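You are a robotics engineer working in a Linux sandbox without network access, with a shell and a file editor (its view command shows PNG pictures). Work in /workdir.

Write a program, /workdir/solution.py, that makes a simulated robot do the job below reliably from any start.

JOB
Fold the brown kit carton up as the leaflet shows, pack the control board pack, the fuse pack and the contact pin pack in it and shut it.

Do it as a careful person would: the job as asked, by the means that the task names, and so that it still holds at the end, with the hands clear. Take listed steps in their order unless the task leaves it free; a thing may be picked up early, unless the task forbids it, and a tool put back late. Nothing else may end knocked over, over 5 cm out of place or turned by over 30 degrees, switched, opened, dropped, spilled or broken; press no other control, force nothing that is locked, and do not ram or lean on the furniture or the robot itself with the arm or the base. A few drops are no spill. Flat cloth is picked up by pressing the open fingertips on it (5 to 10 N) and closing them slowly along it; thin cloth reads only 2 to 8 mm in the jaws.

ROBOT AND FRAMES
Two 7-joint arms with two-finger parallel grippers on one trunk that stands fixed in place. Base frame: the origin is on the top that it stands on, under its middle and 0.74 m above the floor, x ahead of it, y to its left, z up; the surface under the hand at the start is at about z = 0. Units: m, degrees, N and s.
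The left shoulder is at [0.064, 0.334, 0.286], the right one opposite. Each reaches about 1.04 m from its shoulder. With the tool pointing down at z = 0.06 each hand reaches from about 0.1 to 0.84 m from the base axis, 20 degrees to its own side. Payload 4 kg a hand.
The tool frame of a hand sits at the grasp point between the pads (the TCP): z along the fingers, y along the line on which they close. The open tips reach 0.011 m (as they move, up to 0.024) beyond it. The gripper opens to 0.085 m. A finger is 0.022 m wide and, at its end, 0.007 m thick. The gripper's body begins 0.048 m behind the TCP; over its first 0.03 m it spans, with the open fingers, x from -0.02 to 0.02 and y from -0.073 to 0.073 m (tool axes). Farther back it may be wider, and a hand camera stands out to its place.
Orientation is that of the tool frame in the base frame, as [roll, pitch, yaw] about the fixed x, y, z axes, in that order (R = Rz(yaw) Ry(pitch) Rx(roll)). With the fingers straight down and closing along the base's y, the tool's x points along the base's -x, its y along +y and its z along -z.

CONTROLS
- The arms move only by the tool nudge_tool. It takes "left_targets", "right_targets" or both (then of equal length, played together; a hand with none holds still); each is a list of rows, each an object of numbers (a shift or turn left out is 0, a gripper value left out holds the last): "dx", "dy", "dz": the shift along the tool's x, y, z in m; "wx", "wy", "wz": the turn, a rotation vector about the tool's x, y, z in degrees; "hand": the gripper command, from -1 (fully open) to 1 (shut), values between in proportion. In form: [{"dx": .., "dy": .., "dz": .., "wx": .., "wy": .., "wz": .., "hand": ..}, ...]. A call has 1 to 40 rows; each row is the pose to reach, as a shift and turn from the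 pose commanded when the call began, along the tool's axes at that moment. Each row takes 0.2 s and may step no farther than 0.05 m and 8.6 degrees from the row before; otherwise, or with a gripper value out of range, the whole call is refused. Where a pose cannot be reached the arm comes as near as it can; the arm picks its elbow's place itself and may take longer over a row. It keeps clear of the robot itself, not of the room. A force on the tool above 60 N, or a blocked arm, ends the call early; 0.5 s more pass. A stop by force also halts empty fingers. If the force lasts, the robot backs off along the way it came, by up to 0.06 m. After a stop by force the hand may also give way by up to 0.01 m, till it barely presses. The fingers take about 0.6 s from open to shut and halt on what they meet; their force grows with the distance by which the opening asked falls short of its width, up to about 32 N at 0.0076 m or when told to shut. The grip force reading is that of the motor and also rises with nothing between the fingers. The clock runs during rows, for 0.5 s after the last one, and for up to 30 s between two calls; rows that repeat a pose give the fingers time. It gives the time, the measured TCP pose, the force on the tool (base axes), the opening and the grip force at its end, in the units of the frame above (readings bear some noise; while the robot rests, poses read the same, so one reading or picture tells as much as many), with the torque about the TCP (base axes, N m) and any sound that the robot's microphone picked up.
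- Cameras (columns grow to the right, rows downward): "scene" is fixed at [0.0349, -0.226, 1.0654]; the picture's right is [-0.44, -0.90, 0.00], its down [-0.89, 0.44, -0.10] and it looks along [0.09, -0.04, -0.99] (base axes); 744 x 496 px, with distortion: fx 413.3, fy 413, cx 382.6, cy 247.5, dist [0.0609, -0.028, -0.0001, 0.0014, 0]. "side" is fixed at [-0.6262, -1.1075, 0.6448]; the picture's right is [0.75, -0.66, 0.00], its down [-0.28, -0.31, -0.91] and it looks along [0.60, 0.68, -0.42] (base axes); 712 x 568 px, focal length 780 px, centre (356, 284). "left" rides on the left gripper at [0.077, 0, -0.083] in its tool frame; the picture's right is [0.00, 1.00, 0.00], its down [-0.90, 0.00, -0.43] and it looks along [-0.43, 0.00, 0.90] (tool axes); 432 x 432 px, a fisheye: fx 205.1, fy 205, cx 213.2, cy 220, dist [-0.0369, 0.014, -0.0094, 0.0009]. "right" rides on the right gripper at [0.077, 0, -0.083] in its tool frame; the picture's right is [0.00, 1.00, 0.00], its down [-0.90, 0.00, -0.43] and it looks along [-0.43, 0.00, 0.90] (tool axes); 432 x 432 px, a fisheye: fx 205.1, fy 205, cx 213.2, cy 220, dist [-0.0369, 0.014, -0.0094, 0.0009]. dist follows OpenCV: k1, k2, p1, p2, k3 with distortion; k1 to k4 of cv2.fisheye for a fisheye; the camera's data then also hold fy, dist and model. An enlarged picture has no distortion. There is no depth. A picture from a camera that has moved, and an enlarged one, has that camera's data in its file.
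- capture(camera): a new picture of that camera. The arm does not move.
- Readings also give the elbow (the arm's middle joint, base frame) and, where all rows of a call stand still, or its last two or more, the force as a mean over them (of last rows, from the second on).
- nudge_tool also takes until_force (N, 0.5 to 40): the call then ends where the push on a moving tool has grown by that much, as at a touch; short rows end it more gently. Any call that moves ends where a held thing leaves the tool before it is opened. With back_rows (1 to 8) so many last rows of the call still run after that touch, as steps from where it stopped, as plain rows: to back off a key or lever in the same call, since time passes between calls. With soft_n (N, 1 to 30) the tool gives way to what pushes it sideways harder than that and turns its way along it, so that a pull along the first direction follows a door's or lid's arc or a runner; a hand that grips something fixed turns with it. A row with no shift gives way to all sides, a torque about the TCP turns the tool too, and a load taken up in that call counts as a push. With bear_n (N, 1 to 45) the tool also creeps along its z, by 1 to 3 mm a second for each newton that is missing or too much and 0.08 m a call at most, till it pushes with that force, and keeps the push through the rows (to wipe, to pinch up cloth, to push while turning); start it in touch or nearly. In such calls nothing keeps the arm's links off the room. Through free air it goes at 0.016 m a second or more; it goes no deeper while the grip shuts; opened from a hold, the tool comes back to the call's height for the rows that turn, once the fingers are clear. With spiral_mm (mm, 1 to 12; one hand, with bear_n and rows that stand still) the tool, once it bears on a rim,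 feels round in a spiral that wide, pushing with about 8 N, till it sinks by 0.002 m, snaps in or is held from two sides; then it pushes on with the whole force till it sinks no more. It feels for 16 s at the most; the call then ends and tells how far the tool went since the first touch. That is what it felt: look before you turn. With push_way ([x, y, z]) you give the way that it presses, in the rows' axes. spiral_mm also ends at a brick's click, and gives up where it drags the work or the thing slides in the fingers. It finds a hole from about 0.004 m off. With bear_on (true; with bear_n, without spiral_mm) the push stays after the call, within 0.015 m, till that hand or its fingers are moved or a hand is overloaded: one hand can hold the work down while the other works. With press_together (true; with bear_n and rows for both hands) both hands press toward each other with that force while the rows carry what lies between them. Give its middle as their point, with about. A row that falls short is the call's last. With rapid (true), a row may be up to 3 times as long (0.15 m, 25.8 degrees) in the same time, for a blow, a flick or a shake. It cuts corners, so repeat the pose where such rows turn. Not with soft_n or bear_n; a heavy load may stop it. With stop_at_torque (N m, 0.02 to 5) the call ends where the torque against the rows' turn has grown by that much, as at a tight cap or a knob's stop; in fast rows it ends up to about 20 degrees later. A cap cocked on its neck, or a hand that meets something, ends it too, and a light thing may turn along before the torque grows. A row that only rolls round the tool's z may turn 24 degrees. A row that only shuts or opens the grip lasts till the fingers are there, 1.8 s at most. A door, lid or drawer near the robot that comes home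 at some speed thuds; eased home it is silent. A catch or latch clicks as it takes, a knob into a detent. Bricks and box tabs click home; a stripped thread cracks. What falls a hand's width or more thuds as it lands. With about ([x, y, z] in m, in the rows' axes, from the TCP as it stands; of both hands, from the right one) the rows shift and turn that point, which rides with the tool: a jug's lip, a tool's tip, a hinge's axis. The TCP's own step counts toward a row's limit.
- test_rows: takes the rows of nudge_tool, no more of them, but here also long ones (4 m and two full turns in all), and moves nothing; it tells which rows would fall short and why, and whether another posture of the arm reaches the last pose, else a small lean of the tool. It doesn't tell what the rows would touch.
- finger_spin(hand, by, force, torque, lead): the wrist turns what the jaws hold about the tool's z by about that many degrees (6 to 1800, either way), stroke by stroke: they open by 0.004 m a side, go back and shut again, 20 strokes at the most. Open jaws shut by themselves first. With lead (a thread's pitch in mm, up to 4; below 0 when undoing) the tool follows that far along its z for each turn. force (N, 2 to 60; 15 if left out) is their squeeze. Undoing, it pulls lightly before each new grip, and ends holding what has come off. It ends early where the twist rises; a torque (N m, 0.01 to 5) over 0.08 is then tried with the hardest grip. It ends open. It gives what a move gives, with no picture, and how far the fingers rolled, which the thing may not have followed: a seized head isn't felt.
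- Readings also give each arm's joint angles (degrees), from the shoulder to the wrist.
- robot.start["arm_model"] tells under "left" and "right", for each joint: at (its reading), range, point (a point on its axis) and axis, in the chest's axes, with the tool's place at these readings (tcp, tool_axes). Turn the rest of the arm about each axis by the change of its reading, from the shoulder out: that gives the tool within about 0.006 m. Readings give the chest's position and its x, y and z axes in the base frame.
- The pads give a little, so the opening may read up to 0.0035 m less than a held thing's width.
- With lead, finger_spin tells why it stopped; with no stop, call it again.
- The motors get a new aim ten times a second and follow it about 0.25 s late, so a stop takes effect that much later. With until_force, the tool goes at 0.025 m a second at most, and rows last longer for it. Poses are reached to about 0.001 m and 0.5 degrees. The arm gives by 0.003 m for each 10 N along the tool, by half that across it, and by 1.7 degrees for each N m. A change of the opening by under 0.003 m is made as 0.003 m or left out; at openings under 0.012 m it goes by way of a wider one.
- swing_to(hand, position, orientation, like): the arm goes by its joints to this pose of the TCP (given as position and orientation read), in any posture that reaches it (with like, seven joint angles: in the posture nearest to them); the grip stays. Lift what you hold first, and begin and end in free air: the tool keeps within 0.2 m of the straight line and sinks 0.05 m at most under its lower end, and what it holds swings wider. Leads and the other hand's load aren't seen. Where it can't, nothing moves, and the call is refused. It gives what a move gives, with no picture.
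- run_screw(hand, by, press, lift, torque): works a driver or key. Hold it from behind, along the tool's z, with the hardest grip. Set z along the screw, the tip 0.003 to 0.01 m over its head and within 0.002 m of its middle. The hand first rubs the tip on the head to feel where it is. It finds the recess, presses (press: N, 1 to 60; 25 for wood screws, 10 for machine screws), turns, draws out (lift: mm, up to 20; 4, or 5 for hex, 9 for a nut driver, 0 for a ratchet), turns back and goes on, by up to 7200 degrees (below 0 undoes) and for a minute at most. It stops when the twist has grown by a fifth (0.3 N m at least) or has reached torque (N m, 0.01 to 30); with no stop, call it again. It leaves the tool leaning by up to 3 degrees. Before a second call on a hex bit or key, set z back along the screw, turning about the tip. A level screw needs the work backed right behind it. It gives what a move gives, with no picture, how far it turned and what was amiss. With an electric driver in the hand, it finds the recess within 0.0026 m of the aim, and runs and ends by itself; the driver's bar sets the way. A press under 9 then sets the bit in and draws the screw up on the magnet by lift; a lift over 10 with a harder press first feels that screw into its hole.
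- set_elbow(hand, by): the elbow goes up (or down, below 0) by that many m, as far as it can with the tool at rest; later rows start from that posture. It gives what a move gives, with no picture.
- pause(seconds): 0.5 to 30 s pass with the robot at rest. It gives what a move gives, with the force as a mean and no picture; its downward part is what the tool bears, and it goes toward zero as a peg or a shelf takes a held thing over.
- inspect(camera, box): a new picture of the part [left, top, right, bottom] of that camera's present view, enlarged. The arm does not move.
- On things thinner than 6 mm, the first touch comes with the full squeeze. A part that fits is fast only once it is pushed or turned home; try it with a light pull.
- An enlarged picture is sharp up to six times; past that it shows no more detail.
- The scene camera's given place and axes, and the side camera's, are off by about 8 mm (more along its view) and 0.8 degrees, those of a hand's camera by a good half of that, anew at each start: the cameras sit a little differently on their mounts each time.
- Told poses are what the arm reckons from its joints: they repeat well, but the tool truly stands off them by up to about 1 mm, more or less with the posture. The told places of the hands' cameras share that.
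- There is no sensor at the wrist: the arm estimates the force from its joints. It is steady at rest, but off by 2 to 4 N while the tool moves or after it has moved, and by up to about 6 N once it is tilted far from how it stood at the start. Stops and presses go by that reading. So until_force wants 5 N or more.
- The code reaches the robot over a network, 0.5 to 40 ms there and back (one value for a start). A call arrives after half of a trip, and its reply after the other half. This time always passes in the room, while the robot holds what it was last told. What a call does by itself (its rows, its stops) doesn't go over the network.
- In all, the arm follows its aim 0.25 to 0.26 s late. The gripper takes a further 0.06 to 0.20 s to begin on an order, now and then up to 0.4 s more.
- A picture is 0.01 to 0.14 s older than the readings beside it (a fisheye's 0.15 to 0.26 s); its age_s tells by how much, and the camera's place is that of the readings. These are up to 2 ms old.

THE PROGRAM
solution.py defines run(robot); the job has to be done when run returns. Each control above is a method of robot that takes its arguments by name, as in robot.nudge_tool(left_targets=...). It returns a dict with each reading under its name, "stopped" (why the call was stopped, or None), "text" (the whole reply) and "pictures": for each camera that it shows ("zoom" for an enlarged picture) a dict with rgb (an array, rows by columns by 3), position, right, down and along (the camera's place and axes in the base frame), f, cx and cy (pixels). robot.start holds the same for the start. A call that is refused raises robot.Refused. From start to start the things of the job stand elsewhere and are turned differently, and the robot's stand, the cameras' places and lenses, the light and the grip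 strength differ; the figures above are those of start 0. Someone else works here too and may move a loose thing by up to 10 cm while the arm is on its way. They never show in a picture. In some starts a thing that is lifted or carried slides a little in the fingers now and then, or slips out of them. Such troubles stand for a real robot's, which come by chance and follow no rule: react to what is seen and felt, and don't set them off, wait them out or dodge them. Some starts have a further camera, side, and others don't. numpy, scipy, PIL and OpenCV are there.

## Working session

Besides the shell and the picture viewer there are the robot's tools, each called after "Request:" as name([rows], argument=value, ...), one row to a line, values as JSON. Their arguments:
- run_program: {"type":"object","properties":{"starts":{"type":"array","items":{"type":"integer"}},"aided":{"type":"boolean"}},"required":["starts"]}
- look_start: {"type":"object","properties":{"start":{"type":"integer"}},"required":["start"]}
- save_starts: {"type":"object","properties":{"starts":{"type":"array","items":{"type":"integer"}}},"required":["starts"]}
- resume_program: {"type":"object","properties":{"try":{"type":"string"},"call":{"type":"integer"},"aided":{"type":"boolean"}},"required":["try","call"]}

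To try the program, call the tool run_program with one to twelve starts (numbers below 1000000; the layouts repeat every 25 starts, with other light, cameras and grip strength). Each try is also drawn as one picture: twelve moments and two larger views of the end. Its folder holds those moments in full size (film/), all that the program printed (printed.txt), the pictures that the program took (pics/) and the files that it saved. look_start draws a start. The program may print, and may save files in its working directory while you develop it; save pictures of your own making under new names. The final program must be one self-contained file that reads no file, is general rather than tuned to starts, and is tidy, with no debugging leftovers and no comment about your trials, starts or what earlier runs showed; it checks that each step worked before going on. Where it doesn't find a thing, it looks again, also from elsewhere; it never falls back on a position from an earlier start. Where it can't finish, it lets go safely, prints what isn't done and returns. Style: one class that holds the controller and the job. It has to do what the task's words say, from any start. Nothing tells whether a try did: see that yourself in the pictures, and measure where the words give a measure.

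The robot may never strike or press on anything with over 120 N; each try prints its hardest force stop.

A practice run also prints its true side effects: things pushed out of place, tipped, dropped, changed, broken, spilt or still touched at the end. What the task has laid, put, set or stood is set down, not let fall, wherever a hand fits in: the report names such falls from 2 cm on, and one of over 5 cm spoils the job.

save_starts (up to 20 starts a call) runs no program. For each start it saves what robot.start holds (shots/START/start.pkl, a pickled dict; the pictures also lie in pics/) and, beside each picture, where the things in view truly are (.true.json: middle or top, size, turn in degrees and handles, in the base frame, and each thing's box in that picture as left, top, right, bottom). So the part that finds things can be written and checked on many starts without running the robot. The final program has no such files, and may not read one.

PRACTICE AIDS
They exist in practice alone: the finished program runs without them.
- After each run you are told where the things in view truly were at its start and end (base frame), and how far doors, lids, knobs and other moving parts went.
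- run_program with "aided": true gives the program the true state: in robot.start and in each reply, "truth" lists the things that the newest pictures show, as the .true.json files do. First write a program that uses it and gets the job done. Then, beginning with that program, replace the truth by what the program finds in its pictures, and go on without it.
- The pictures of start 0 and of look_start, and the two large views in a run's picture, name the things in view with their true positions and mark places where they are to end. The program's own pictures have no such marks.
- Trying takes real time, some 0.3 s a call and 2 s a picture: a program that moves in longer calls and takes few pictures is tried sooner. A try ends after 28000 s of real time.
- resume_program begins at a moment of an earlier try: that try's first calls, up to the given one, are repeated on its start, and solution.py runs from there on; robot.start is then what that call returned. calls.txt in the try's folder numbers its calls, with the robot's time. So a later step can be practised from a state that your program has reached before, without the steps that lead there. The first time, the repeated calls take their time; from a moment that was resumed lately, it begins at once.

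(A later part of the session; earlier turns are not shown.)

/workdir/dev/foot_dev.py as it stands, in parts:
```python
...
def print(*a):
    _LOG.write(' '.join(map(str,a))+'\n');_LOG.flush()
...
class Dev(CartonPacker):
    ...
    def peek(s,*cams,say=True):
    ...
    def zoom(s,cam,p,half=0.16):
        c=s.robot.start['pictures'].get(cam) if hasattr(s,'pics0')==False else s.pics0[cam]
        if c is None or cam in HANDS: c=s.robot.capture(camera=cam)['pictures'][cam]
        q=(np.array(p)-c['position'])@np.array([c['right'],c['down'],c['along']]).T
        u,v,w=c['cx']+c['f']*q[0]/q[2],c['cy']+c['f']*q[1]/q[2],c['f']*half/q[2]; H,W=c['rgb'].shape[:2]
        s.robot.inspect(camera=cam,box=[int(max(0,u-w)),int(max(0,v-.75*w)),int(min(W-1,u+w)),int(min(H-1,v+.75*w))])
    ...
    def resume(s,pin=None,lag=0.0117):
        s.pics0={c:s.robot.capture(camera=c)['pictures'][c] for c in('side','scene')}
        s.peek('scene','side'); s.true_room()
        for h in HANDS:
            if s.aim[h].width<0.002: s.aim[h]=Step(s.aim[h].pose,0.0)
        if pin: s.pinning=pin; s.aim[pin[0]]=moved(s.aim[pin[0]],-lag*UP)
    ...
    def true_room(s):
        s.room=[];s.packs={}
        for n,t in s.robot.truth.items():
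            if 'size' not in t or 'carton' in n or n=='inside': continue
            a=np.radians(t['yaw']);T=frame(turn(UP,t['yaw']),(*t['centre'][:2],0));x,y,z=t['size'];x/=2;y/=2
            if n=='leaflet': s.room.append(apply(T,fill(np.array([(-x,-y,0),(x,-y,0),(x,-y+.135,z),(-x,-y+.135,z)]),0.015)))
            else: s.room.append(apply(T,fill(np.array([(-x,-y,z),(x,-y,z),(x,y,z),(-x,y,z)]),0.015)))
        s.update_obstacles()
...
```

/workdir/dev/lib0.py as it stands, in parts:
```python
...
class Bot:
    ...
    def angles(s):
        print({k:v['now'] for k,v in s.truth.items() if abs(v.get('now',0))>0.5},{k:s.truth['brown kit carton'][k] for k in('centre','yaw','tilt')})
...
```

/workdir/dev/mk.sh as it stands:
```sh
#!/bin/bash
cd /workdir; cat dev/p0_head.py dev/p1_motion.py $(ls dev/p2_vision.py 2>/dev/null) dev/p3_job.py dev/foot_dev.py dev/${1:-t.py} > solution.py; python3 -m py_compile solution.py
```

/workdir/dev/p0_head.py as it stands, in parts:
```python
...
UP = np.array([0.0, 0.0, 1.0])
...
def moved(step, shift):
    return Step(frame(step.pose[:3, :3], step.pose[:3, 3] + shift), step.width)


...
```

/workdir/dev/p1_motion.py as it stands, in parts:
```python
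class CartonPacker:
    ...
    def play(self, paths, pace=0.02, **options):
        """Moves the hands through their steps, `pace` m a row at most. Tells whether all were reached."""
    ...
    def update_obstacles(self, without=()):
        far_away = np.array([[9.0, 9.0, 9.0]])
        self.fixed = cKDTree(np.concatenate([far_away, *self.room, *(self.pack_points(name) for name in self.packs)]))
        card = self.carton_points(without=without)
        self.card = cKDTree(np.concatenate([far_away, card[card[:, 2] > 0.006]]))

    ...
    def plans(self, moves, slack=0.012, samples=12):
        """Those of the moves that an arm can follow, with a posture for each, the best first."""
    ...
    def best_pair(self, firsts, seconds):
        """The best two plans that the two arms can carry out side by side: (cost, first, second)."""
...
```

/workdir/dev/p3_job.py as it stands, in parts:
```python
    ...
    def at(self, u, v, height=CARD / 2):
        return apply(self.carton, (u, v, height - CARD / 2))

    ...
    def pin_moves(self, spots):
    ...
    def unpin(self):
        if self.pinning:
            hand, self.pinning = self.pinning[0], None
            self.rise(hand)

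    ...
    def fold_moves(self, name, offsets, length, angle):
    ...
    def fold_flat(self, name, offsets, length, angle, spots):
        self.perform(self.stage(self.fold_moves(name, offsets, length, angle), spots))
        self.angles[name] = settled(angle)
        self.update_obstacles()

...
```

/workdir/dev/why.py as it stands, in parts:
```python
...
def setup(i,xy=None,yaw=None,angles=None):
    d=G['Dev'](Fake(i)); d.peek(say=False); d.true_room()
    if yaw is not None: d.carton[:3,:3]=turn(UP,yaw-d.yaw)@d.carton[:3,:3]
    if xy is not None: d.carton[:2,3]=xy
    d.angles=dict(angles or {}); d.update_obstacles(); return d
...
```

```bash
cd /workdir; cat dev/p3_job.py; cat dev/foot_dev.py; cat dev/t.py
```

```text
    # ------------------------------------------------------------------ the carton's frame

    def at(self, u, v, height=CARD / 2):
        return apply(self.carton, (u, v, height - CARD / 2))

    @property
    def across(self):
        return self.carton[:3, 0]

    @property
    def lengthwise(self):
        return self.carton[:3, 1]

    def crease(self, name, offset=0.0, angles=None):
        """A point of a panel's crease, the way outward and the way up from it when unfolded."""
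        panel = PANELS[name]
        pose = self.carton @ panel_pose(panel.parent, self.angles if angles is None else angles)
        return apply(pose, panel.crease + offset * np.abs(np.cross(panel.way, UP))), pose[:3, :3] @ panel.way, pose[:3, 2]

    def closings(self):
        return self.across, -self.across, self.lengthwise, -self.lengthwise

    # ------------------------------------------------------------------ pinning the carton down

    def pin_moves(self, spots):
        moves = []
        for (u, v, cost), hand, closing in product(spots, HANDS, self.closings()):
            for lean in [np.zeros(3)] + [size * turn(UP, way) @ self.across for size in (16, 30) for way in range(0, 360, 45)]:
                axes = tool_axes(closing, lean)
                down = tip_at(self.at(u, v, CARD) - tip_corner(axes, -UP), axes)
                moves.append(Move(hand, [moved(down, 0.085 * UP), down], cost + (np.linalg.norm(lean) / 45) ** 2, (u, v)))
        return moves

    def pin(self, plan, depth=0.014):
        hand, down = plan.move.hand, plan.move.steps[-1]
        self.play({hand: [moved(down, 0.012 * UP)]}, 0.025)
        self.pinning = (hand, plan.move.tag)
        if not self.play({hand: [moved(down, -depth * UP)]}, 0.006) or not depth - 0.006 < self.lag(hand)[2] < depth + 0.004:
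            self.unpin()
            raise Stuck("the fingertip did not come down on the flat card")

    def unpin(self):
        if self.pinning:
            hand, self.pinning = self.pinning[0], None
            self.rise(hand)

    def rise(self, hand, height=0.09):
        now = self.aim[hand]
        self.play({hand: [moved(now, max(0.01, height - tip_of(now)[2]) * UP)]}, 0.025)

    def stage(self, moves, spots, moving=()):
        """Pins the carton at one of the spots and brings the other hand to the start of the best move."""
        self.update_obstacles(without=moving)
        plans = self.plans(moves)
        self.update_obstacles()
        if self.pinning and any(self.pinning[1] == spot[:2] for spot in spots):
            cost, plan = self.best_beside(plans, OTHER[self.pinning[0]], [self.balls_now(self.pinning[0])])
            if plan and cost < plans[0].cost + 1.0 and self.travel(plan.move.hand, plan.joints[0], plan.move.steps[0].width):
                return plan.move
        cost, plan, pin = self.best_pair(plans, self.plans(self.pin_moves(spots), slack=0))
        if plan is None:
            raise Stuck("the two hands cannot both reach the carton")
        self.unpin()
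        self.take_up(pin, plan)
        self.pin(pin)
        return plan.move

    # ------------------------------------------------------------------ folding a panel that lies flat

    def nose_at(self, point, out, axes):
        """The shut fingertips with their lower front edge at this point, facing against `out`."""
        corner = tip_corner(axes, -out - UP)
        return tip_at(point - corner - UP * (tip_corner(axes, -UP)[2] - corner[2]), axes)

    def lift_grips(self, out):
        """Ways to hold the shut fingers against a cut edge, with what each costs."""
        along = np.cross(out, UP)
        for sign, lean in product((1, -1), (4, 14, 24)):
            yield tool_axes(sign * along, -lean * out), lean / 40
            yield tool_axes(sign * out, -lean * out), lean / 40 + 3
            for slant in (-10, 10):
                yield tool_axes(sign * out, slant * along - lean * out), lean / 40 + 4

    def lift_strokes(self, crease, out, length, axes, arc, gap=0.009):
        """The fingertips bear on a panel's cut edge and carry it up by friction: a short lift, then the arc."""
        def nose(radius, degrees):
            return self.nose_at(crease + turn(np.cross(out, UP), degrees) @ (radius * out - 0.002 * UP), out, axes)

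        down, touch = nose(length + gap, 0), nose(length - 0.008, 0)
        short = [nose(length - 0.009, a) for a in np.linspace(5, 31, 6)]
        return [([moved(down, 0.09 * UP), moved(down, 0.012 * UP)], 0.025), ([down, touch], 0.005), (short, 0.006, 3),
                ([moved(short[-1], 0.024 * out), moved(down, 0.008 * UP), down, nose(length - 0.005, 0)], 0.008),
                ([self.nose_at(point, out, axes) for point in arc], 0.008)]

    def fold_moves(self, name, offsets, length, angle):
        moves = []
        for offset, hand in product(offsets, HANDS):
            crease, out, up = self.crease(name, offset)
            arc = [crease + turn(np.cross(out, up), a) @ ((length - 0.009) * out - CARD / 2 * up)
                   for a in np.linspace(6, angle, int(angle / 6))]
            for axes, cost in self.lift_grips(out):
                strokes = self.lift_strokes(crease, out, length, axes, arc)
                strokes[-1] += (7,)
                back = strokes[-1][0][:int(len(arc) * 0.5):-2]
                strokes.append((back + [moved(back[-1], 0.06 * UP)], 0.02))
                moves.append(Move(hand, sum((stroke[0] for stroke in strokes), []), 5 * abs(offset) + cost, strokes))
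        return moves

    def perform(self, move):
        for stroke in move.tag:
            self.do(move.hand, Stroke(*stroke))

    def do(self, hand, stroke):
        self.play({hand: stroke.steps}, stroke.pace)
        if stroke.hold:
            self.note(self.robot.pause(seconds=stroke.hold))

    def fold_flat(self, name, offsets, length, angle, spots):
        self.perform(self.stage(self.fold_moves(name, offsets, length, angle), spots))
        self.angles[name] = settled(angle)
        self.update_obstacles()

    # ------------------------------------------------------------------ the front wall

    def inner_wall(self, wall, roll):
        """With the front wall and the roll at these angles: the inner wall's outer face at its crease,
        the way along it and the way out of it."""
        rim = np.interp(roll, (0, 20, 110, 180), (0, 10, 20, 65))
        pose = self.carton @ panel_pose("inner", {"front": wall, "rim": rim, "inner": roll - rim})
        return apply(pose, PANELS["inner"].crease - CARD / 2 * UP), -pose[:3, 1], -pose[:3, 2]

    def bend_moves(self):
        """Shut fingers bend the inner wall's own crease. They bear toward it all the way, which spares the rim's."""
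        moves, out = [], -self.lengthwise
        for hand, (axes, cost) in product(HANDS, self.lift_grips(out)):
            arc = []
            for roll in np.linspace(14, 120, 21):
                crease, along, normal = self.inner_wall(0, roll)
                below = np.interp(roll, (45, 100, 135), (0.008, 0.014, 0.018))
                arc.append(crease + 0.04 * along + below * (axes[:, 2] if normal @ axes[:, 2] > 0 else -along))
            strokes = self.lift_strokes(self.at(0, -0.128), out, 0.0482, axes, arc)
            arc = strokes.pop()[0]
            back = arc[-2:8:-2]
            strokes += [(arc[:7], 0.008), (arc[7:14], 0.008), (arc[14:], 0.008, 2), (back + [moved(back[-1], 0.01 * out + 0.05 * UP)], 0.015)]
            moves.append(Move(hand, sum((stroke[0] for stroke in strokes), []), cost, strokes))
        return moves

    def front_moves(self):
        """Shut fingers lift the front wall by the corner that the bent inner wall makes, and stand it up against the ears."""
        moves = []
        crease, out, up = self.crease("front")
        arc = [crease + turn(np.cross(out, up), a) @ (np.interp(a, (30, 80), (0.047, 0.038)) * out - CARD / 2 * up)
               for a in np.linspace(6, 90, 15)]
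        for hand, (axes, cost) in product(HANDS, self.lift_grips(out)):
            strokes = self.lift_strokes(crease, out, 0.056, axes, arc, 0.045)
            strokes[-1] += (5,)
            back = strokes[-1][0][:5:-2]
            strokes.append((back + [moved(back[-1], 0.02 * out), moved(back[-1], 0.02 * out + 0.07 * UP)], 0.02))
            moves.append(Move(hand, sum((stroke[0] for stroke in strokes), []), cost, strokes))
        return moves

    def roll_moves(self):
        """The back of the shut fingers rolls the inner wall over the ears; then their knuckle bears on the rim
        while their tips push the wall home, so that its tabs drop."""
        moves, out = [], -self.lengthwise
        path = [(40, 45), (51, 60), (58, 68), (65, 76), (72, 84), (77, 92), (81, 100), (84, 108), (86, 116), (88, 124), (89, 132), (90, 140),
                (90, 148), (90, 156), (90, 164), (90, 172)]
        for hand, sign, slant in product(HANDS, (1, -1), (0, -10, 10)):
            def leaning(degrees):
                return turn(np.cross(out, UP), degrees) @ tool_axes(sign * out, slant * self.across)

            def against(point, normal, axes):
                share = normal @ axes[:, 1]
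                return tip_at(point + 0.004 * (normal + axes[:, 2]) + 0.0075 * np.clip(share / 0.4, -1, 1) * axes[:, 1], axes)

            arc = []
            for wall, roll in path:
                crease, along, normal = self.inner_wall(wall, roll)
                arc.append(against(crease + np.interp(roll, (100, 172), (0.03, 0.036)) * along, normal, leaning(4)))
            tuck = [tip_at(self.at(0, v, height), leaning(lean)) for lean, v, height in (
                (4, -0.060, 0.015), (4, -0.065, 0.014), (4, -0.065, 0.007), (4, -0.065, 0.001), (8, -0.068, 0.001), (8, -0.068, -0.004))]
            away = tip_at(self.at(0, -0.05, 0.022), leaning(8))
            strokes = [([moved(arc[0], 0.04 * UP), arc[0]], 0.025), (arc[:7], 0.008), (arc[7:10], 0.005), (arc[10:13], 0.005), (arc[13:], 0.005),
                       *[([step], 0.003) for step in tuck], ([away, moved(away, 0.08 * UP)], 0.02)]
            moves.append(Move(hand, sum((stroke[0] for stroke in strokes), []), (slant / 16) ** 2, strokes))
        return moves

    # ------------------------------------------------------------------ dragging

    def drag(self, shift, spots):
        shift = np.r_[shift, 0.0]
        moves = [Move(m.hand, [moved(m.steps[0], shift), *(moved(m.steps[1], k * shift) for k in (1, 0.66, 0.33, 0)), m.steps[0]][::-1], m.cost, m.tag)
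                 for m in self.pin_moves(spots)]
        plan = self.plans(moves, slack=0)[0]
        self.unpin()
        self.take_up(plan)
        hand, down = plan.move.hand, plan.move.steps[1]
        self.pin(Plan(Move(hand, [down], 0, plan.move.tag), None, None, 0), 0.008)
        self.play({hand: [moved(self.aim[hand], shift + 0.003 * unit(shift))]}, 0.005)
        self.play({hand: [moved(self.aim[hand], -0.003 * unit(shift))]}, 0.012)
        self.unpin()
        self.carton[:3, 3] += shift
        self.update_obstacles()

    # ------------------------------------------------------------------ the ears

    def ear_moves(self, name, angle):
        moves = []
        crease, out, up = self.crease(name)
        inward, side = unit(up * (1, 1, 0)), self.crease(PANELS[name].parent)[0]
        hinge = side + out * (out @ (crease - side)) - 0.0012 * inward
        for hand, closing, lean in product(HANDS, self.closings(), [np.zeros(3), 12 * inward, 12 * out, -12 * out]):
            axes = tool_axes(closing, lean)

            def against(degrees, height):
                fold = turn(np.cross(out, inward), degrees)
                push = fold @ inward
                return tip_at(hinge + height * UP + 0.042 * fold @ out - CARD / 2 * push - tip_corner(axes, push) * (1, 1, 0), axes)

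            arc = [against(*pair) for pair in np.linspace((-56, 0.02), (angle, 0.012), 21)]
            back = [against(*pair) for pair in np.linspace((angle - 15, 0.011), (70, 0.006), 5)]
            strokes = [([moved(arc[0], 0.08 * UP), arc[0]], 0.025), (arc, 0.015, 5), (back + [moved(back[-1], 0.08 * UP)], 0.02)]
            moves.append(Move(hand, sum((stroke[0] for stroke in strokes), []), (np.linalg.norm(lean) / 20) ** 2, strokes))
        return moves

    def fold_ear(self, name, angle, spots):
        self.perform(self.stage(self.ear_moves(name, angle), spots))
        self.angles[name] = settled(angle)
        self.update_obstacles()

    def pack_points(self, name):
        return self.packs[name]


import time as _t
from PIL import Image
np.set_printoptions(precision=4,suppress=True,linewidth=200)
_LOG=open('log.txt','w')
def print(*a):
    _LOG.write(' '.join(map(str,a))+'\n');_LOG.flush()
class Spy:
    def __init__(s,r): s.r=r;s.start=r.start;s.Refused=r.Refused;s.truth={};s.n=0;s.take(r.start);s.verbose=False
    def take(s,r):
        s.fresh={t['name'].replace('brown kit carton ',''):t for t in r.get('truth') or []}; s.truth.update(s.fresh)
    def __getattr__(s,k):
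        def f(**a):
            try: r=getattr(s.r,k)(**a)
            except s.Refused as e:
                print('  REFUSED',k,a.get('hand'),str(e)[:160]); raise
            s.n+=1; s.take(r)
            ex=[l for l in r['text'].split('\n') if not l.startswith(('time','left_','right_','chest','left joints','right joints')) and 'of its own' not in l]
            ex=[e for e in ex if e and e!='taken']
            if ex: print('  #%d'%s.n,k,[e[:200] for e in ex])
            return r
        return f
class Dev(CartonPacker):
    loud=False
    def __init__(s,robot):
        super().__init__(Spy(robot))
    def local(s,p): return np.round(apply(np.linalg.inv(s.carton),p)*1000+(0,0,1.5),1)
    def play(s,paths,pace=0.02,**o):
        ok=super().play(paths,pace,**o)
        if s.loud or not ok:
            for h in paths: print('  #%d t%.0f'%(s.robot.n,s.state['time']),h[0],'tip',s.local(tip_of(s.measured(h))),'lag',np.round(s.carton[:3,:3].T@s.lag(h)*1000,1),'F',np.round(s.carton[:3,:3].T@s.state[h+'_force'],0),'w',s.state[h+'_grip_width'],'' if ok else ('SHORT',s.state[h+'_joint angles']))
        return ok
    def names(s):
        far='right' if s.side>0 else 'left'; near='left' if s.side>0 else 'right'
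        m={'front':'front wall','rim':'wall top','inner':'inner wall','back':'back wall','lid':'lid','flap':'lid flap'}
        for e,t in(('far',far),('near',near)):
            m.update({e+' side':t+' side',e+' front ear':t+' front ear',e+' back ear':t+' back ear',e+' wing':t+' lid wing'})
        return m
    def peek(s,*cams,say=True):
        seen={}
        if type(s.robot.r).__name__=='Fake' and s.robot.n>1: return {}
        for c in cams or ('scene',):
            s.robot.capture(camera=c); seen.update(s.robot.fresh)
        s.true_pose(seen)
        got={k:seen[n]['now'] for k,n in s.names().items() if n in seen}
        s.angles.update(got); s.update_obstacles()
        if say: print('#%d t%.0f'%(s.robot.n,s.state['time']),'TRUE',s.carton[:2,3],round(s.yaw,1),{k:v for k,v in got.items() if abs(v)>0.6})
        return got
    def true_pose(s,seen):
        T=seen.get('brown kit carton') or s.robot.truth['brown kit carton']; a=np.radians(T['yaw']); s.side=1 if np.cos(a)>0 else -1
        c=np.array(T['centre'][:2]); 
        src=[(0,0)];dst=[c]
        for n,p in(('front wall',(0,-.0767)),('back wall',(0,.0767)),('right side',(.0916,0)),('left side',(-.0916,0))):
            if n in seen: src.append(p);dst.append(seen[n]['pivot'][:2])
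        def res(x):
            R=np.array([[np.cos(x[2]),-np.sin(x[2])],[np.sin(x[2]),np.cos(x[2])]])
            return np.r_[(np.array(src)@R.T+x[:2]-dst).ravel(),0.1*(x[2]-a)]
        x=least_squares(res,[*c,a]).x; a=x[2]; s.yaw=np.degrees(a)
        s.carton=frame(np.column_stack([s.side*np.array([np.cos(a),np.sin(a),0]),(-np.sin(a),np.cos(a),0),UP]),(*x[:2],CARD/2))
        s.update_obstacles()
    def zoom(s,cam,p,half=0.16):
        c=s.robot.start['pictures'].get(cam) if hasattr(s,'pics0')==False else s.pics0[cam]
        if c is None or cam in HANDS: c=s.robot.capture(camera=cam)['pictures'][cam]
        q=(np.array(p)-c['position'])@np.array([c['right'],c['down'],c['along']]).T
        u,v,w=c['cx']+c['f']*q[0]/q[2],c['cy']+c['f']*q[1]/q[2],c['f']*half/q[2]; H,W=c['rgb'].shape[:2]
        s.robot.inspect(camera=cam,box=[int(max(0,u-w)),int(max(0,v-.75*w)),int(min(W-1,u+w)),int(min(H-1,v+.75*w))])
    def stage(s,moves,spots,*a):
        t=_t.time(); m=super().stage(moves,spots,*a)
        z=lambda st:np.round(s.carton[:3,:3].T@st.pose[:3,2],2).tolist()+np.round(s.carton[:3,:3].T@st.pose[:3,1],0).tolist()
        print('#%d stage'%s.robot.n,m.hand,z(m.steps[0]),np.round(np.degrees(s.joints(m.hand))),'pin',s.pinning,z(s.aim[s.pinning[0]]),'F',s.state[s.pinning[0]+'_force'],'%.0fs'%(_t.time()-t))
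        return m
    def resume(s,pin=None,lag=0.0117):
        s.pics0={c:s.robot.capture(camera=c)['pictures'][c] for c in('side','scene')}
        s.peek('scene','side'); s.true_room()
        for h in HANDS:
            if s.aim[h].width<0.002: s.aim[h]=Step(s.aim[h].pose,0.0)
        if pin: s.pinning=pin; s.aim[pin[0]]=moved(s.aim[pin[0]],-lag*UP)
    watch=None
    def do(s,hand,stroke):
            super().do(hand,stroke)
            if s.watch is not None: s.zoom('side',*s.watch); print('     ',{k:s.robot.fresh[n]['now'] for k,n in s.names().items() if n in s.robot.fresh and abs(s.robot.fresh[n]['now'])>0.6})
    def true_room(s):
        s.room=[];s.packs={}
        for n,t in s.robot.truth.items():
            if 'size' not in t or 'carton' in n or n=='inside': continue
            a=np.radians(t['yaw']);T=frame(turn(UP,t['yaw']),(*t['centre'][:2],0));x,y,z=t['size'];x/=2;y/=2
            if n=='leaflet': s.room.append(apply(T,fill(np.array([(-x,-y,0),(x,-y,0),(x,-y+.135,z),(-x,-y+.135,z)]),0.015)))
            else: s.room.append(apply(T,fill(np.array([(-x,-y,z),(x,-y,z),(x,y,z),(-x,y,z)]),0.015)))
        s.update_obstacles()
def run(robot):
    d=Dev(robot)
    try: trial(d)
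    except Stuck as e: print('STUCK',e)
    except Exception:
        import traceback; print(traceback.format_exc())
def trial(d):
    d.resume(('left',(0,0.09)),0.0115); d.loud=True
    d.watch=(d.at(0,-0.06,0.03),0.1)
    out=-d.lengthwise
    def rel(dl,dv,dz):
        a=d.aim['right']; d.do('right',Stroke([tip_at(tip_of(a)-dv*out+dz*UP,turn(np.cross(out,UP),dl)@a.pose[:3,:3])],0.003))
    rel(0,0,0.004); rel(3,-0.003,0); rel(3,-0.003,0); rel(0,0,-0.005); rel(0,0,-0.005); rel(0,0.015,0.025); d.rise('right')
    d.peek('scene','side')
```

```bash
cd /workdir; ls runs | tail -5; ls runs/045_start5; tail -20 runs/045_start5/calls.txt; cat dev/log.sh; cat dev/zs.py; cat dev/why.py; cat dev/fake.py; cat dev/common.py; ls start0/pics; cat shots/5/pics/*scene.true.json | head -150
```

```text
041_start5
042_start5
043_start5
044_start5
045_start5
calls.txt
film
film.png
log.txt
pics
printed.txt
solution.py
177 371.3 s inspect
178 371.3 s capture
179 371.4 s capture
180 371.4 s capture
181 371.4 s capture
182 372.4 s nudge_tool
183 372.4 s inspect
184 373.1 s nudge_tool
185 373.2 s inspect
186 373.9 s nudge_tool
187 373.9 s inspect
188 374.9 s nudge_tool
189 374.9 s inspect
190 375.8 s nudge_tool
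191 375.8 s inspect
192 378.4 s nudge_tool
193 378.4 s inspect
194 379.5 s nudge_tool
195 379.6 s capture
196 379.6 s capture
#!/bin/bash
cd /workdir; D=$(ls -d runs/* | sort -V | tail -1); echo $D $(date +%T); cat $D/log.txt | uniq -c | sed "s/^ *1 //" | sed "s/'//g; s/front ear/fe/g; s/back ear/be/g; s/far /f/g; s/near /n/g; s/: / /g"
import sys,glob,os
from PIL import Image,ImageDraw
D=sys.argv[1] if len(sys.argv)>1 and sys.argv[1]!='-' else sorted(glob.glob('/workdir/runs/*'))[-1]
pat=sys.argv[2] if len(sys.argv)>2 else 'zoom'
F=sorted(glob.glob(D+'/pics/*'+pat+'.png'),key=lambda f:int(os.path.basename(f).split('_')[0]))
if len(sys.argv)>3: F=eval('F['+sys.argv[3]+']')
n=len(F);cols=min(n,3 if n>4 else 2);W=1500//cols if n>1 else 900
ims=[Image.open(f) for f in F];ims=[i.resize((W,int(i.height*W/i.width)),Image.LANCZOS) for i in ims];H=max(i.height for i in ims)
S=Image.new('RGB',(W*cols,H*((n+cols-1)//cols)))
for k,(i,f) in enumerate(zip(ims,F)): ImageDraw.Draw(i).text((4,4),os.path.basename(f),fill=(255,0,0),font_size=16); S.paste(i,(k%cols*W,k//cols*H))
S.save('/workdir/dev/s1.png'); print(n)
from fake import *
def setup(i,xy=None,yaw=None,angles=None):
    d=G['Dev'](Fake(i)); d.peek(say=False); d.true_room()
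    if yaw is not None: d.carton[:3,:3]=turn(UP,yaw-d.yaw)@d.carton[:3,:3]
    if xy is not None: d.carton[:2,3]=xy
    d.angles=dict(angles or {}); d.update_obstacles(); return d
def why(d,moves,n=12):
    for m in moves[:n]:
        st=[m.steps[int(round(k))] for k in np.linspace(0,len(m.steps)-1,min(12,len(m.steps)))]
        P=np.array([s.pose for s in st]); q=d.first_guesses(m.hand,P[:1])[0]; tr=[];ms=[]
        for k in range(len(st)):
            q,miss=d.inverse(m.hand,q,np.repeat(P[k:k+1],len(q),0),5 if k else 18); tr.append(q); a=d.arms[m.hand]
            ms.append((miss<0.002)&(np.minimum(q-a['low'],a['high']-q).min(1)>np.radians(3)))
        ok=np.all(ms,0); tr=np.array(tr).transpose(1,0,2)
        if not ok.any(): print(m.hand,round(m.cost,2),'IK',np.sum(ms,1)); continue
        b=d.balls(m.hand,tr[ok],np.array([s.width for s in st])); f=d.clearance(b,0.012); k=f.min(1).argmax(); j=f[k].argmin(); B=b[k,j]
        card=np.minimum(d.card.query(B)[0],B[:,2])-RADII+0.012; card[FINGER_BALLS]=1
        mo=(np.linalg.norm(B[:,None]-d.mounts[:,:3],axis=2)-d.mounts[:,3]).min(1)-RADII; mo[len(HAND_BALLS)]=1; fx=d.fixed.query(B)[0]-RADII
        print(m.hand,round(m.cost,2),'free %.0f'%(f[k,j]*1e3),'step',j,'card %.0f b%d mount %.0f b%d fixed %.0f'%(card.min()*1e3,card.argmin(),mo.min()*1e3,mo.argmin(),fx.min()*1e3))
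TRAY={'far side':60,'near side':60,**{e+' '+k+' ear':90 for e in('far','near') for k in('front','back')}}
# offline stand-in: kinematics only, for checking the planner
import sys,os; sys.path.insert(0,'/workdir/dev'); os.chdir('/tmp')
from common import *
src=open('/workdir/solution.py').read(); G={}; exec(compile(src,'solution.py','exec'),G); globals().update({k:v for k,v in G.items() if k not in('print','project','run')})
import builtins; G['print']=builtins.print
class Fake:
    class Refused(Exception): pass
    def __init__(s,i):
        s.start=start(i); s.T=truth(i); s.start['truth']=s.tr(); s.k=CartonPacker(s); s.q={h:s.k.joints(h) for h in HANDS}; s.cmd={h:s.k.aim[h].pose for h in HANDS}; s.w={h:.085 for h in HANDS}; s.t=0
    def tr(s): return [dict(t) for t in s.T.values()]
    def reply(s,text=''):
        r=dict(stopped=None,text=text,time=s.t,truth=s.tr(),pictures=s.start['pictures'])
        for h in HANDS:
            T=s.cmd[h].copy(); low=tip_of(Step(T,s.w[h]))[2]+tip_corner(T[:3,:3],-UP)[2]
            if low<-0.004: T[2,3]+=0.003-low
            r.update({h+'_position':T[:3,3].tolist(),h+'_orientation':Rotation.from_matrix(T[:3,:3]).as_euler('xyz',degrees=True).tolist(),h+'_force':[0,0,0],h+'_grip_width':s.w[h],h+'_joint angles':np.degrees(s.q[h]).round(1).tolist()})
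        return r
    def nudge_tool(s,**a):
        text=''
        for h in HANDS:
            C=s.cmd[h]
            for r in a.get(h+'_targets',[]):
                T=C@frame(Rotation.from_rotvec([r['wx'],r['wy'],r['wz']],degrees=True).as_matrix(),[r['dx'],r['dy'],r['dz']])
                q,m=s.k.inverse(h,s.q[h][None],T[None],4); s.q[h]=q[0]; s.cmd[h]=T; s.w[h]=(1-r['hand'])/2*WIDE
                if m[0]>0.003: text='out of reach'; break
        s.t+=0.5+0.2*max(len(a.get(h+'_targets',[])) for h in HANDS)
        return s.reply(text)
    def swing_to(s,hand,position,orientation,like):
        s.t+=0.7+np.abs(np.radians(like)-s.q[hand]).max(); s.q[hand]=np.radians(like); s.cmd[hand]=s.k.forward(hand,s.q[hand])[0]; return s.reply()
    def capture(s,**a): return s.reply()
    inspect=pause=capture
if __name__=='__main__':
    G['run'](Fake(int(sys.argv[1])))
import json,pickle,glob,numpy as np,cv2
def start(i): return pickle.load(open(f'/workdir/shots/{i}/start.pkl','rb'))
def truth(i):
    T={}
    for f in glob.glob(f'/workdir/shots/{i}/pics/*.true.json'):
        for t in json.load(open(f))['things']: T[t['name'].replace('brown kit carton ','')]=t
    return T
def load(path):
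    c=json.load(open(path+'.json')); c['rgb']=cv2.imread(path+'.png')[:,:,::-1].copy(); return c
def project(c,P):
    P=np.asarray(P,float); R=np.array([c['right'],c['down'],c['along']]); q=(P-np.array(c['position']))@R.T
    z=np.maximum(q[...,2],1e-6); x=q[...,0]/z; y=q[...,1]/z; d=c.get('dist')
    if c.get('model')=='fisheye':
        r=np.hypot(q[...,0],q[...,1]); t=np.arctan2(r,q[...,2]); t2=t*t
        s=t*(1+t2*(d[0]+t2*(d[1]+t2*(d[2]+t2*d[3]))))/np.maximum(r,1e-9); x=q[...,0]*s; y=q[...,1]*s
    elif d is not None:
        r2=x*x+y*y; k=1+r2*(d[0]+r2*(d[1]+r2*d[4])); x,y=x*k+2*d[2]*x*y+d[3]*(r2+2*x*x),y*k+d[2]*(r2+2*y*y)+2*d[3]*x*y
    return np.stack([c['cx']+c['f']*x,c['cy']+c.get('fy',c['f'])*y],-1)
def ortho(c,x0,x1,y0,y1,res,z=0.0,M=None):
    # picture: up = +x, left = +y
    X,Y=np.meshgrid(np.arange(x1,x0,-res),np.arange(y1,y0,-res),indexing='ij')
    P=np.stack([X,Y,np.full_like(X,z)],-1)
    if M is not None: P=P@M[:3,:3].T+M[:3,3]
    uv=project(c,P).astype(np.float32)
    return cv2.remap(c['rgb'],uv[...,0],uv[...,1],cv2.INTER_CUBIC)
000_left.json
000_left.png
000_right.json
000_right.png
000_scene.json
000_scene.png
000_side.json
000_side.png
{"time_s": 0.0, "things": [{"name": "brown kit carton", "centre": [0.224, -0.134, 0.002], "size": [0.183, 0.153, 0.003], "yaw": -3.0, "tilt": 0, "foot_top_z": [0.0, 0.003], "box": [318, 239, 406, 343]}, {"name": "control board pack", "centre": [0.197, 0.263, 0.01], "size": [0.085, 0.056, 0.02], "yaw": 39.0, "tilt": 0, "foot_top_z": [0.0, 0.02], "box": [546, 225, 604, 280]}, {"name": "brown kit carton inside", "top": [0.224, -0.132, 0.003], "size": [0.156, 0.116], "yaw": -3.0}, {"name": "fuse pack", "centre": [0.318, 0.268, 0.009], "size": [0.06, 0.04, 0.018], "yaw": -61.0, "tilt": 0, "foot_top_z": [0.0, 0.018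], "box": [568, 299, 611, 338]}, {"name": "contact pin pack", "centre": [0.278, -0.442, 0.009], "size": [0.065, 0.036, 0.018], "yaw": 5.0, "tilt": 0, "foot_top_z": [0.0, 0.018], "box": [178, 316, 206, 357]}, {"name": "brown kit carton right lid wing", "centre": [0.34, 0.059, 0.002], "handles": [[0.354, 0.069, 0.002]], "moves": "turns", "axis": [-0.05, -1.0, 0.0], "pivot": [0.321, 0.057, 0.002], "now": 0.0, "shut_open": [90.0, 0.0], "box": [436, 330, 508, 355]}, {"name": "brown kit carton right back ear", "centre": [0.344, -0.04, 0.002], "handles": [[0.341, -0.02, 0.002]], "moves": "turns", "axis": [1.0, -0.05, 0.0], "pivot": [0.344, -0.067, 0.002], "now": 0.0, "shut_open": [90.0, 0.0], "box": [404, 338, 436, 364]}, {"name": "brown kit carton right front ear", "centre": [0.333, -0.243, 0.002], "handles": [[0.328, -0.265, 0.002]], "moves": "turns", "axis": [-1.0, 0.05, 0.0], "pivot": [0.336, -0.214, 0.002], "now": -0.0, "shut_open": [90.0, 0.0], "box": [289, 343, 323, 369]}, {"name": "brown kit carton right side", "centre": [0.339, -0.14, 0.002], "moves": "turns", "axis": [-0.05, -1.0, 0.0], "pivot": [0.315, -0.139, 0.002], "now": 0.0, "shut_open": [90.0, 0.0], "box": [322, 338, 406, 369]}, {"name": "brown kit carton lid", "centre": [0.234, 0.062, 0.002], "moves": "turns", "axis": [1.0, -0.05, 0.0], "pivot": [0.23, -0.01, 0.002], "now": 0.0, "shut_open": [90.0, 0.0], "box": [426, 236, 512, 335]}, {"name": "brown kit carton back wall", "centre": [0.229, -0.034, 0.002], "moves": "turns", "axis": [1.0, -0.05, 0.0], "pivot": [0.228, -0.058, 0.002], "now": -0.0, "shut_open": [90.0, 0.0], "box": [400, 238, 433, 338]}, {"name": "brown kit carton lid flap", "centre": [0.239, 0.153, 0.002], "handles": [[0.24, 0.165, 0.002]], "moves": "turns", "axis": [1.0, -0.05, 0.0], "pivot": [0.238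, 0.133, 0.002], "now": 0.0, "shut_open": [90.0, 0.0], "box": [503, 239, 533, 327]}, {"name": "brown kit carton inner wall", "centre": [0.215, -0.289, 0.002], "handles": [[0.214, -0.305, 0.002]], "moves": "turns", "axis": [-1.0, 0.05, 0.0], "pivot": [0.216, -0.265, 0.002], "now": 0.0, "shut_open": [90.0, 0.0], "box": [263, 246, 290, 342]}, {"name": "brown kit carton wall top", "centre": [0.217, -0.262, 0.002], "moves": "turns", "axis": [-1.0, 0.05, 0.0], "pivot": [0.217, -0.259, 0.002], "now": -0.0, "shut_open": [90.0, 0.0], "box": [289, 246, 294, 342]}, {"name": "brown kit carton front wall", "centre": [0.218, -0.235, 0.002], "moves": "turns", "axis": [-1.0, 0.05, 0.0], "pivot": [0.219, -0.211, 0.002], "now": -0.0, "shut_open": [90.0, 0.0], "box": [292, 243, 321, 344]}, {"name": "brown kit carton left lid wing", "centre": [0.129, 0.071, 0.002], "handles": [[0.116, 0.082, 0.002]], "moves": "turns", "axis": [0.05, 1.0, 0.0], "pivot": [0.148, 0.067, 0.002], "now": 0.0, "shut_open": [90.0, 0.0], "box": [430, 217, 499, 240]}]}
```

View /workdir/start0/pics/000_scene.png

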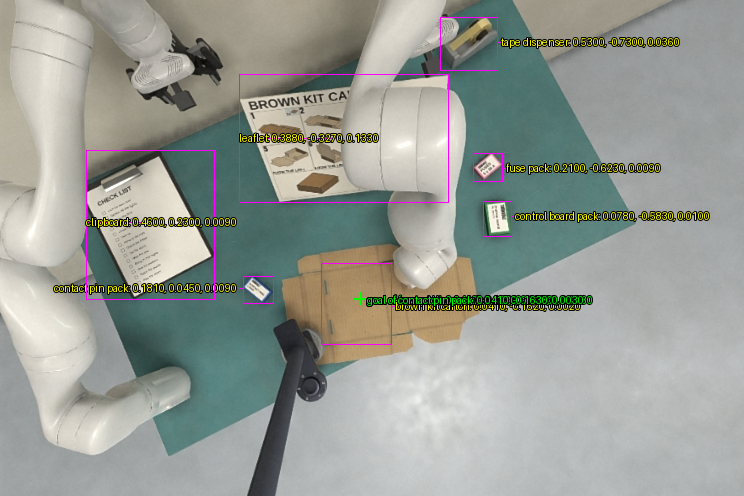

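View /workdir/dev/blank.png

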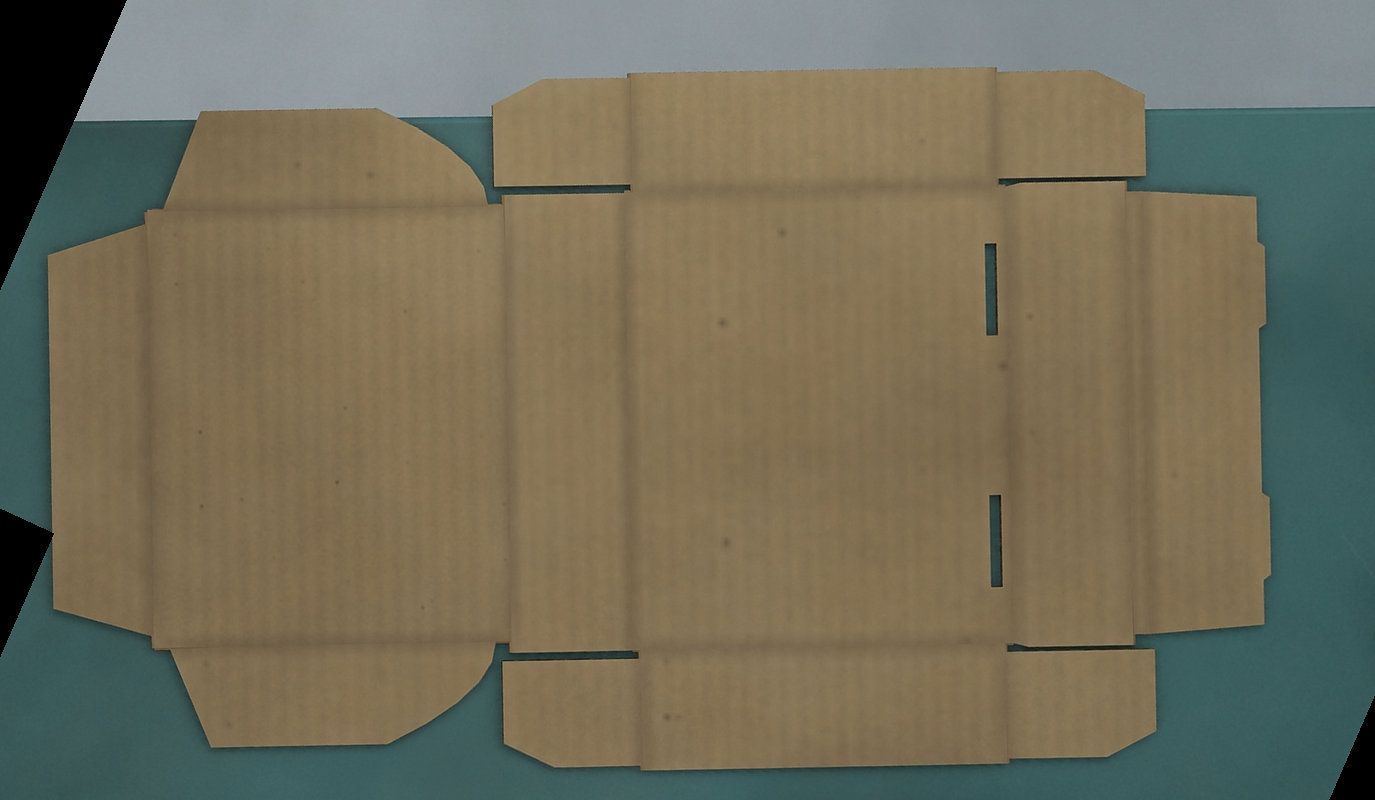

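```bash
cd /workdir; cat > dev/t.py <<'E'
def trial(d):
    d.resume(('left',(0,0.09)),0.0115); d.loud=False
    d.play({'left':[moved(d.aim['left'],0.006*UP)]},0.006)
    d.play({'left':[moved(d.aim['left'],(0,-0.11,0))]},0.008)
    d.unpin(); d.peek('scene','side'); d.true_room()
    for name,s in (('far wing',-1),('near wing',1)):
        d.fold_flat(name,(0,),0.040,150,[(s*0.06,0.21,0),(s*0.07,0.19,0.2),(s*0.07,0.23,0.2)])
        d.peek('scene','side'); d.zoom('side',d.at(0,0.15,0.03),0.2)
    d.fold_flat('flap',(0,),0.0394,165,[(0,0.10,0),(0,0.05,0.5)])
    d.peek('scene','side'); d.zoom('side',d.at(0,0.15,0.03),0.2)
E
dev/mk.sh; cat > /tmp/w.py <<'E'
import sys; sys.path.insert(0,'/workdir/dev')
from why import *
import time
A={'far side':89,'near side':89,'front':90,'rim':80,'inner':99,**{e+' '+k+' ear':88 for e in('far','near') for k in('front','back')}}
for yc in (-0.02,-0.11,-0.2):
  d=setup(5,(0.255,yc),3.7,A); d.packs={}; d.room=[]; d.update_obstacles()
  for name,moves,spots in (('far wing',d.fold_moves('far wing',(0,),0.04,150),[(-0.06,0.21,0)]),('near wing',d.fold_moves('near wing',(0,),0.04,150),[(0.06,0.21,0)]),('flap',d.fold_moves('flap',(0,),0.0394,165),[(0,0.10,0),(0,0.05,.5)])):
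    t=time.time(); P=d.plans(moves); c,p,q=d.best_pair(P,d.plans(d.pin_moves(spots),slack=0))
    print(yc,name,len(P),round(c,2),p and (p.move.hand,p.move.cost,q.move.tag),round(time.time()-t,1))
    d.angles[name]=90; d.update_obstacles()
E
python3 /tmp/w.py
```

```text
-0.02 far wing 85 2.22 ('left', 0.1, (-0.06, 0.21)) 1.0
-0.02 near wing 60 inf None 0.9
-0.02 flap 87 3.56 ('right', 0.1, (0, 0.05)) 1.2
-0.11 far wing 124 1.69 ('left', 0.1, (-0.06, 0.21)) 0.8
-0.11 near wing 114 inf None 1.1
-0.11 flap 119 2.73 ('left', 0.35, (0, 0.05)) 1.6
-0.2 far wing 132 1.8 ('right', 0.1, (-0.06, 0.21)) 1.0
-0.2 near wing 6 inf None 0.7
-0.2 flap 143 2.01 ('left', 0.1, (0, 0.05)) 1.6
```

```bash
cd /workdir; cat > /tmp/w.py <<'E'
import sys; sys.path.insert(0,'/workdir/dev')
from why import *
import time
A={'far side':89,'near side':89,'front':90,'rim':80,'inner':99,**{e+' '+k+' ear':88 for e in('far','near') for k in('front','back')}}
for yc in (-0.02,-0.11,-0.2):
 for order in ((('far wing',-1),('near wing',1)),(('near wing',1),('far wing',-1))):
  d=setup(5,(0.255,yc),3.7,A); d.packs={}; d.room=[]; d.update_obstacles()
  for name,s in order:
    moves=d.fold_moves(name,(0,0.02),0.04,150); P=d.plans(moves)
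    out=[]
    for spots in ([(s*0.06,0.21,0)],[(s*0.045,0.21,0)],[(s*0.06,0.16,0)],[(s*0.06,0.28,0)],[(s*0.03,0.29,0)]):
        Q=d.plans(d.pin_moves(spots),slack=0); c,p,q=d.best_pair(P,Q); out.append((len(Q),round(c,1)))
    print(yc,name,len(P),[(a,float(b)) for a,b in out])
    d.angles[name]=90; d.update_obstacles()
E
python3 /tmp/w.py
```

```text
-0.02 far wing 164 [(232, 2.2), (259, 2.9), (259, 2.0), (132, 2.8), (159, 2.8)]
-0.02 near wing 103 [(184, inf), (258, 4.2), (242, 3.2), (234, 1.3), (237, 1.1)]
-0.02 near wing 103 [(298, 1.3), (297, 2.0), (313, 1.2), (245, 0.8), (237, 1.1)]
-0.02 far wing 164 [(170, 4.4), (238, 3.5), (226, 2.5), (126, 3.8), (159, 3.4)]
-0.11 far wing 232 [(307, 1.5), (326, 2.1), (319, 1.1), (254, 1.1), (267, 1.5)]
-0.11 near wing 214 [(216, inf), (301, 3.0), (280, 1.6), (309, 1.2), (303, 1.1)]
-0.11 near wing 214 [(342, 1.2), (344, 1.8), (356, 0.9), (320, 0.8), (303, 1.1)]
-0.11 far wing 232 [(211, 3.7), (298, 2.7), (265, 2.0), (244, 1.5), (267, 1.6)]
-0.2 far wing 265 [(304, 1.6), (336, 2.2), (323, 1.0), (343, 1.0), (333, 1.3)]
-0.2 near wing 48 [(242, inf), (329, inf), (281, 5.2), (355, 4.5), (342, 5.2)]
-0.2 near wing 48 [(375, 9.8), (372, inf), (359, 4.4), (367, 4.4), (342, 5.2)]
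-0.2 far wing 265 [(231, inf), (301, 3.5), (266, 1.7), (337, 1.5), (333, 1.3)]
```

```bash
cd /workdir; cat > dev/t.py <<'E'
def trial(d):
    d.resume(('left',(0,0.09)),0.0115); d.loud=False
    d.play({'left':[moved(d.aim['left'],0.006*UP)]},0.006)
    d.play({'left':[moved(d.aim['left'],(0,-0.11,0))]},0.008)
    d.unpin(); d.peek('scene','side'); d.true_room()
    for name,s in (('near wing',1),('far wing',-1)):
        d.fold_flat(name,(0,),0.040,150,[(s*0.045,0.21,0),(s*0.055,0.175,0.3),(s*0.055,0.25,0.3)])
        d.peek('scene','side'); d.zoom('side',d.at(0,0.15,0.03),0.2)
    d.fold_flat('flap',(0,),0.0394,165,[(0,0.10,0),(0,0.05,0.5)])
    d.peek('scene','side'); d.zoom('side',d.at(0,0.15,0.03),0.2)
E
dev/mk.sh
```

```text
(no output)
```

Request:
resume_program(try="runs/045_start5", call=194, aided=true)

```text
start 5: the program ran to its end; ended at 512 s after 65 calls; force stops 0; side effects: kit is still touched; picture: runs/046_start5/film.png
truly, at the start (base frame, m): brown kit carton middle [0.224, -0.134, 0.002], turned -3.0 degrees; control board pack middle [0.197, 0.263, 0.01], turned 39.0 degrees; brown kit carton inside top [0.224, -0.132, 0.003], turned -3.0 degrees; fuse pack middle [0.318, 0.268, 0.009], turned -61.0 degrees; contact pin pack middle [0.278, -0.442, 0.009], turned 5.0 degrees; brown kit carton right lid wing middle [0.34, 0.059, 0.002], turned to 0.0 degrees (shut 90.0, open 0.0); brown kit carton right back ear middle [0.344, -0.04, 0.002], turned to 0.0 degrees (shut 90.0, open 0.0); brown kit carton right front ear middle [0.333, -0.243, 0.002], turned to -0.0 degrees (shut 90.0, open 0.0); brown kit carton right side middle [0.339, -0.14, 0.002], turned to 0.0 degrees (shut 90.0, open 0.0); brown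 kit carton lid middle [0.234, 0.062, 0.002], turned to 0.0 degrees (shut 90.0, open 0.0); brown kit carton back wall middle [0.229, -0.034, 0.002], turned to -0.0 degrees (shut 90.0, open 0.0); brown kit carton lid flap middle [0.239, 0.153, 0.002], turned to 0.0 degrees (shut 90.0, open 0.0); brown kit carton inner wall middle [0.215, -0.289, 0.002], turned to 0.0 degrees (shut 90.0, open 0.0); brown kit carton wall top middle [0.217, -0.262, 0.002], turned to -0.0 degrees (shut 90.0, open 0.0); brown kit carton front wall middle [0.218, -0.235, 0.002], turned to -0.0 degrees (shut 90.0, open 0.0); brown kit carton left lid wing middle [0.129, 0.071, 0.002], turned to 0.0 degrees (shut 90.0, open 0.0)
truly, at the end (base frame, m): brown kit carton middle [0.26, -0.122, 0.001], turned 5.0 degrees; control board pack middle [0.197, 0.314, 0.01], turned 4.0 degrees; brown kit carton inside top [0.26, -0.12, 0.003], turned 5.0 degrees; fuse pack middle [0.332, 0.285, 0.009], turned -63.0 degrees; contact pin pack middle [0.278, -0.442, 0.009], turned 5.0 degrees; brown kit carton back wall middle [0.251, -0.021, 0.001], turned to 0.2 degrees (shut 90.0, open 0.0); brown kit carton left back ear middle [0.188, -0.052, 0.026], turned to 83.1 degrees (shut 90.0, open 0.0); brown kit carton right back ear middle [0.318, -0.04, 0.026], turned to 83.2 degrees (shut 90.0, open 0.0); brown kit carton lid flap middle [0.236, 0.143, 0.021], turned to 96.3 degrees (shut 90.0, open 0.0); brown kit carton left side middle [0.169, -0.13, 0.026], turned to 88.7 degrees (shut 90.0, open 0.0); brown kit carton right side middle [0.352, -0.113, 0.026], turned to 88.7 degrees (shut 90.0, open 0.0); brown kit carton inner wall middle [0.267, -0.191, 0.027], turned to 99.1 degrees (shut 90.0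, open 0.0); brown kit carton wall top middle [0.267, -0.195, 0.05], turned to 79.9 degrees (shut 90.0, open 0.0); brown kit carton front wall middle [0.267, -0.198, 0.026], turned to 89.5 degrees (shut 90.0, open 0.0); brown kit carton left front ear middle [0.204, -0.201, 0.026], turned to 89.6 degrees (shut 90.0, open 0.0); brown kit carton lid middle [0.242, 0.074, 0.002], turned to -0.2 degrees (shut 90.0, open 0.0)
truly, parts that move: brown kit carton right lid wing turns from 90 (shut) to 0 (open) degrees: 0 at the start, 0 to 145.2 on the way, 85.6 at the end; brown kit carton right back ear turns from 90 (shut) to 0 (open) degrees: 0 at the start, 0 to 83.4 on the way, 83.2 at the end; brown kit carton right front ear turns from 90 (shut) to 0 (open) degrees: -0 at the start, -0 to 89.6 on the way, 89.6 at the end; brown kit carton right side turns from 90 (shut) to 0 (open) degrees: 0 at the start, 0 to 88.8 on the way, 88.7 at the end; brown kit carton lid turns from 90 (shut) to 0 (open) degrees: 0 at the start, -0.5 to 1.8 on the way, -0.2 at the end; brown kit carton back wall turns from 90 (shut) to 0 (open) degrees: -0 at the start, -0 to 1.2 on the way, 0.2 at the end; brown kit carton lid flap turns from 90 (shut) to 0 (open) degrees: 0 at the start, 0 to 162.5 on the way, 96.3 at the end; brown kit carton inner wall turns from 90 (shut) to 0 (open) degrees: 0 at the start, 0 to 110.4 on the way, 99.1 at the end
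```

```bash
cd /workdir; dev/log.sh; python3 dev/zs.py - zoom -3:
```

```text
runs/046_start5 11:39:12
#4 t380 TRUE [ 0.255  -0.0224] 3.7 {front 89.5, rim 80.1, inner 98.9, fside 88.8, ffe 89.6, fbe 83.4, nside 88.8, nbe 83.4}
  #7 nudge_tool [left hand out of reach, approached as fas the arm can row 1 (row 1 the arm would meet the other arm; short by 0.022 m and 0.0 degrees)]
  #7 t385 l tip [-13.4 -18.5   6.8] lag [0. 0. 0.] F [ 3. 16. 15.] w 0.0 (SHORT, [21.8, 46.6, -23.8, 119.4, -41.6, 22.4, -2.5])
#9 t385 TRUE [ 0.259 -0.122] 5.1 {front 89.5, rim 80.1, inner 98.9, fside 88.8, ffe 89.6, fbe 83.3, nside 88.8, nbe 83.2}
      7   REFUSED swing_to left it found no way there; nothing moved
#14 stage right [-0.07, 0.0, -1.0, -0.0, 1.0, 0.0] [ 77.  29.  -6. 109.  -1.  43. 103.] pin (left, (0.055, 0.25)) [-0.35, -0.35, -0.87, 0.0, -1.0, 0.0] F [-0.6, 1.3, 30.4] 32s
#24 t430 TRUE [ 0.2639 -0.1199] 5.0 {rim 80.1, inner 99.0, fside 88.8, fbe 83.2, nside 88.8, nbe 83.2}
#30 stage left [0.07, 0.0, -1.0, -0.0, -1.0, -0.0] [ 38.  26.   2. 114.   2.  37. -43.] pin (right, (-0.055, 0.25)) [0.5, -0.0, -0.87, -1.0, 0.0, -1.0] F [-1.0, -6.1, 22.7] 19s
#40 t469 TRUE [ 0.2581 -0.1191] 4.2 {rim 80.0, fside 88.8, ffe 89.6, fbe 83.2, fwing 85.6, nside 88.7, nbe 83.1}
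#47 stage left [0.0, 0.24, -0.97, 1.0, 0.0, 0.0] [  54.   16.    7.  134.   10.   41. -149.] pin (right, (0, 0.05)) [-0.19, 0.19, -0.96, 0.0, 1.0, 0.0] F [-3.3, -3.6, 32.9] 21s
#57 t512 TRUE [ 0.26   -0.1218] 5.2 {front 89.5, rim 79.9, inner 99.1, flap 96.3, fside 88.7, ffe 89.6, fbe 83.2, nside 88.7, nbe 83.1}
3
```

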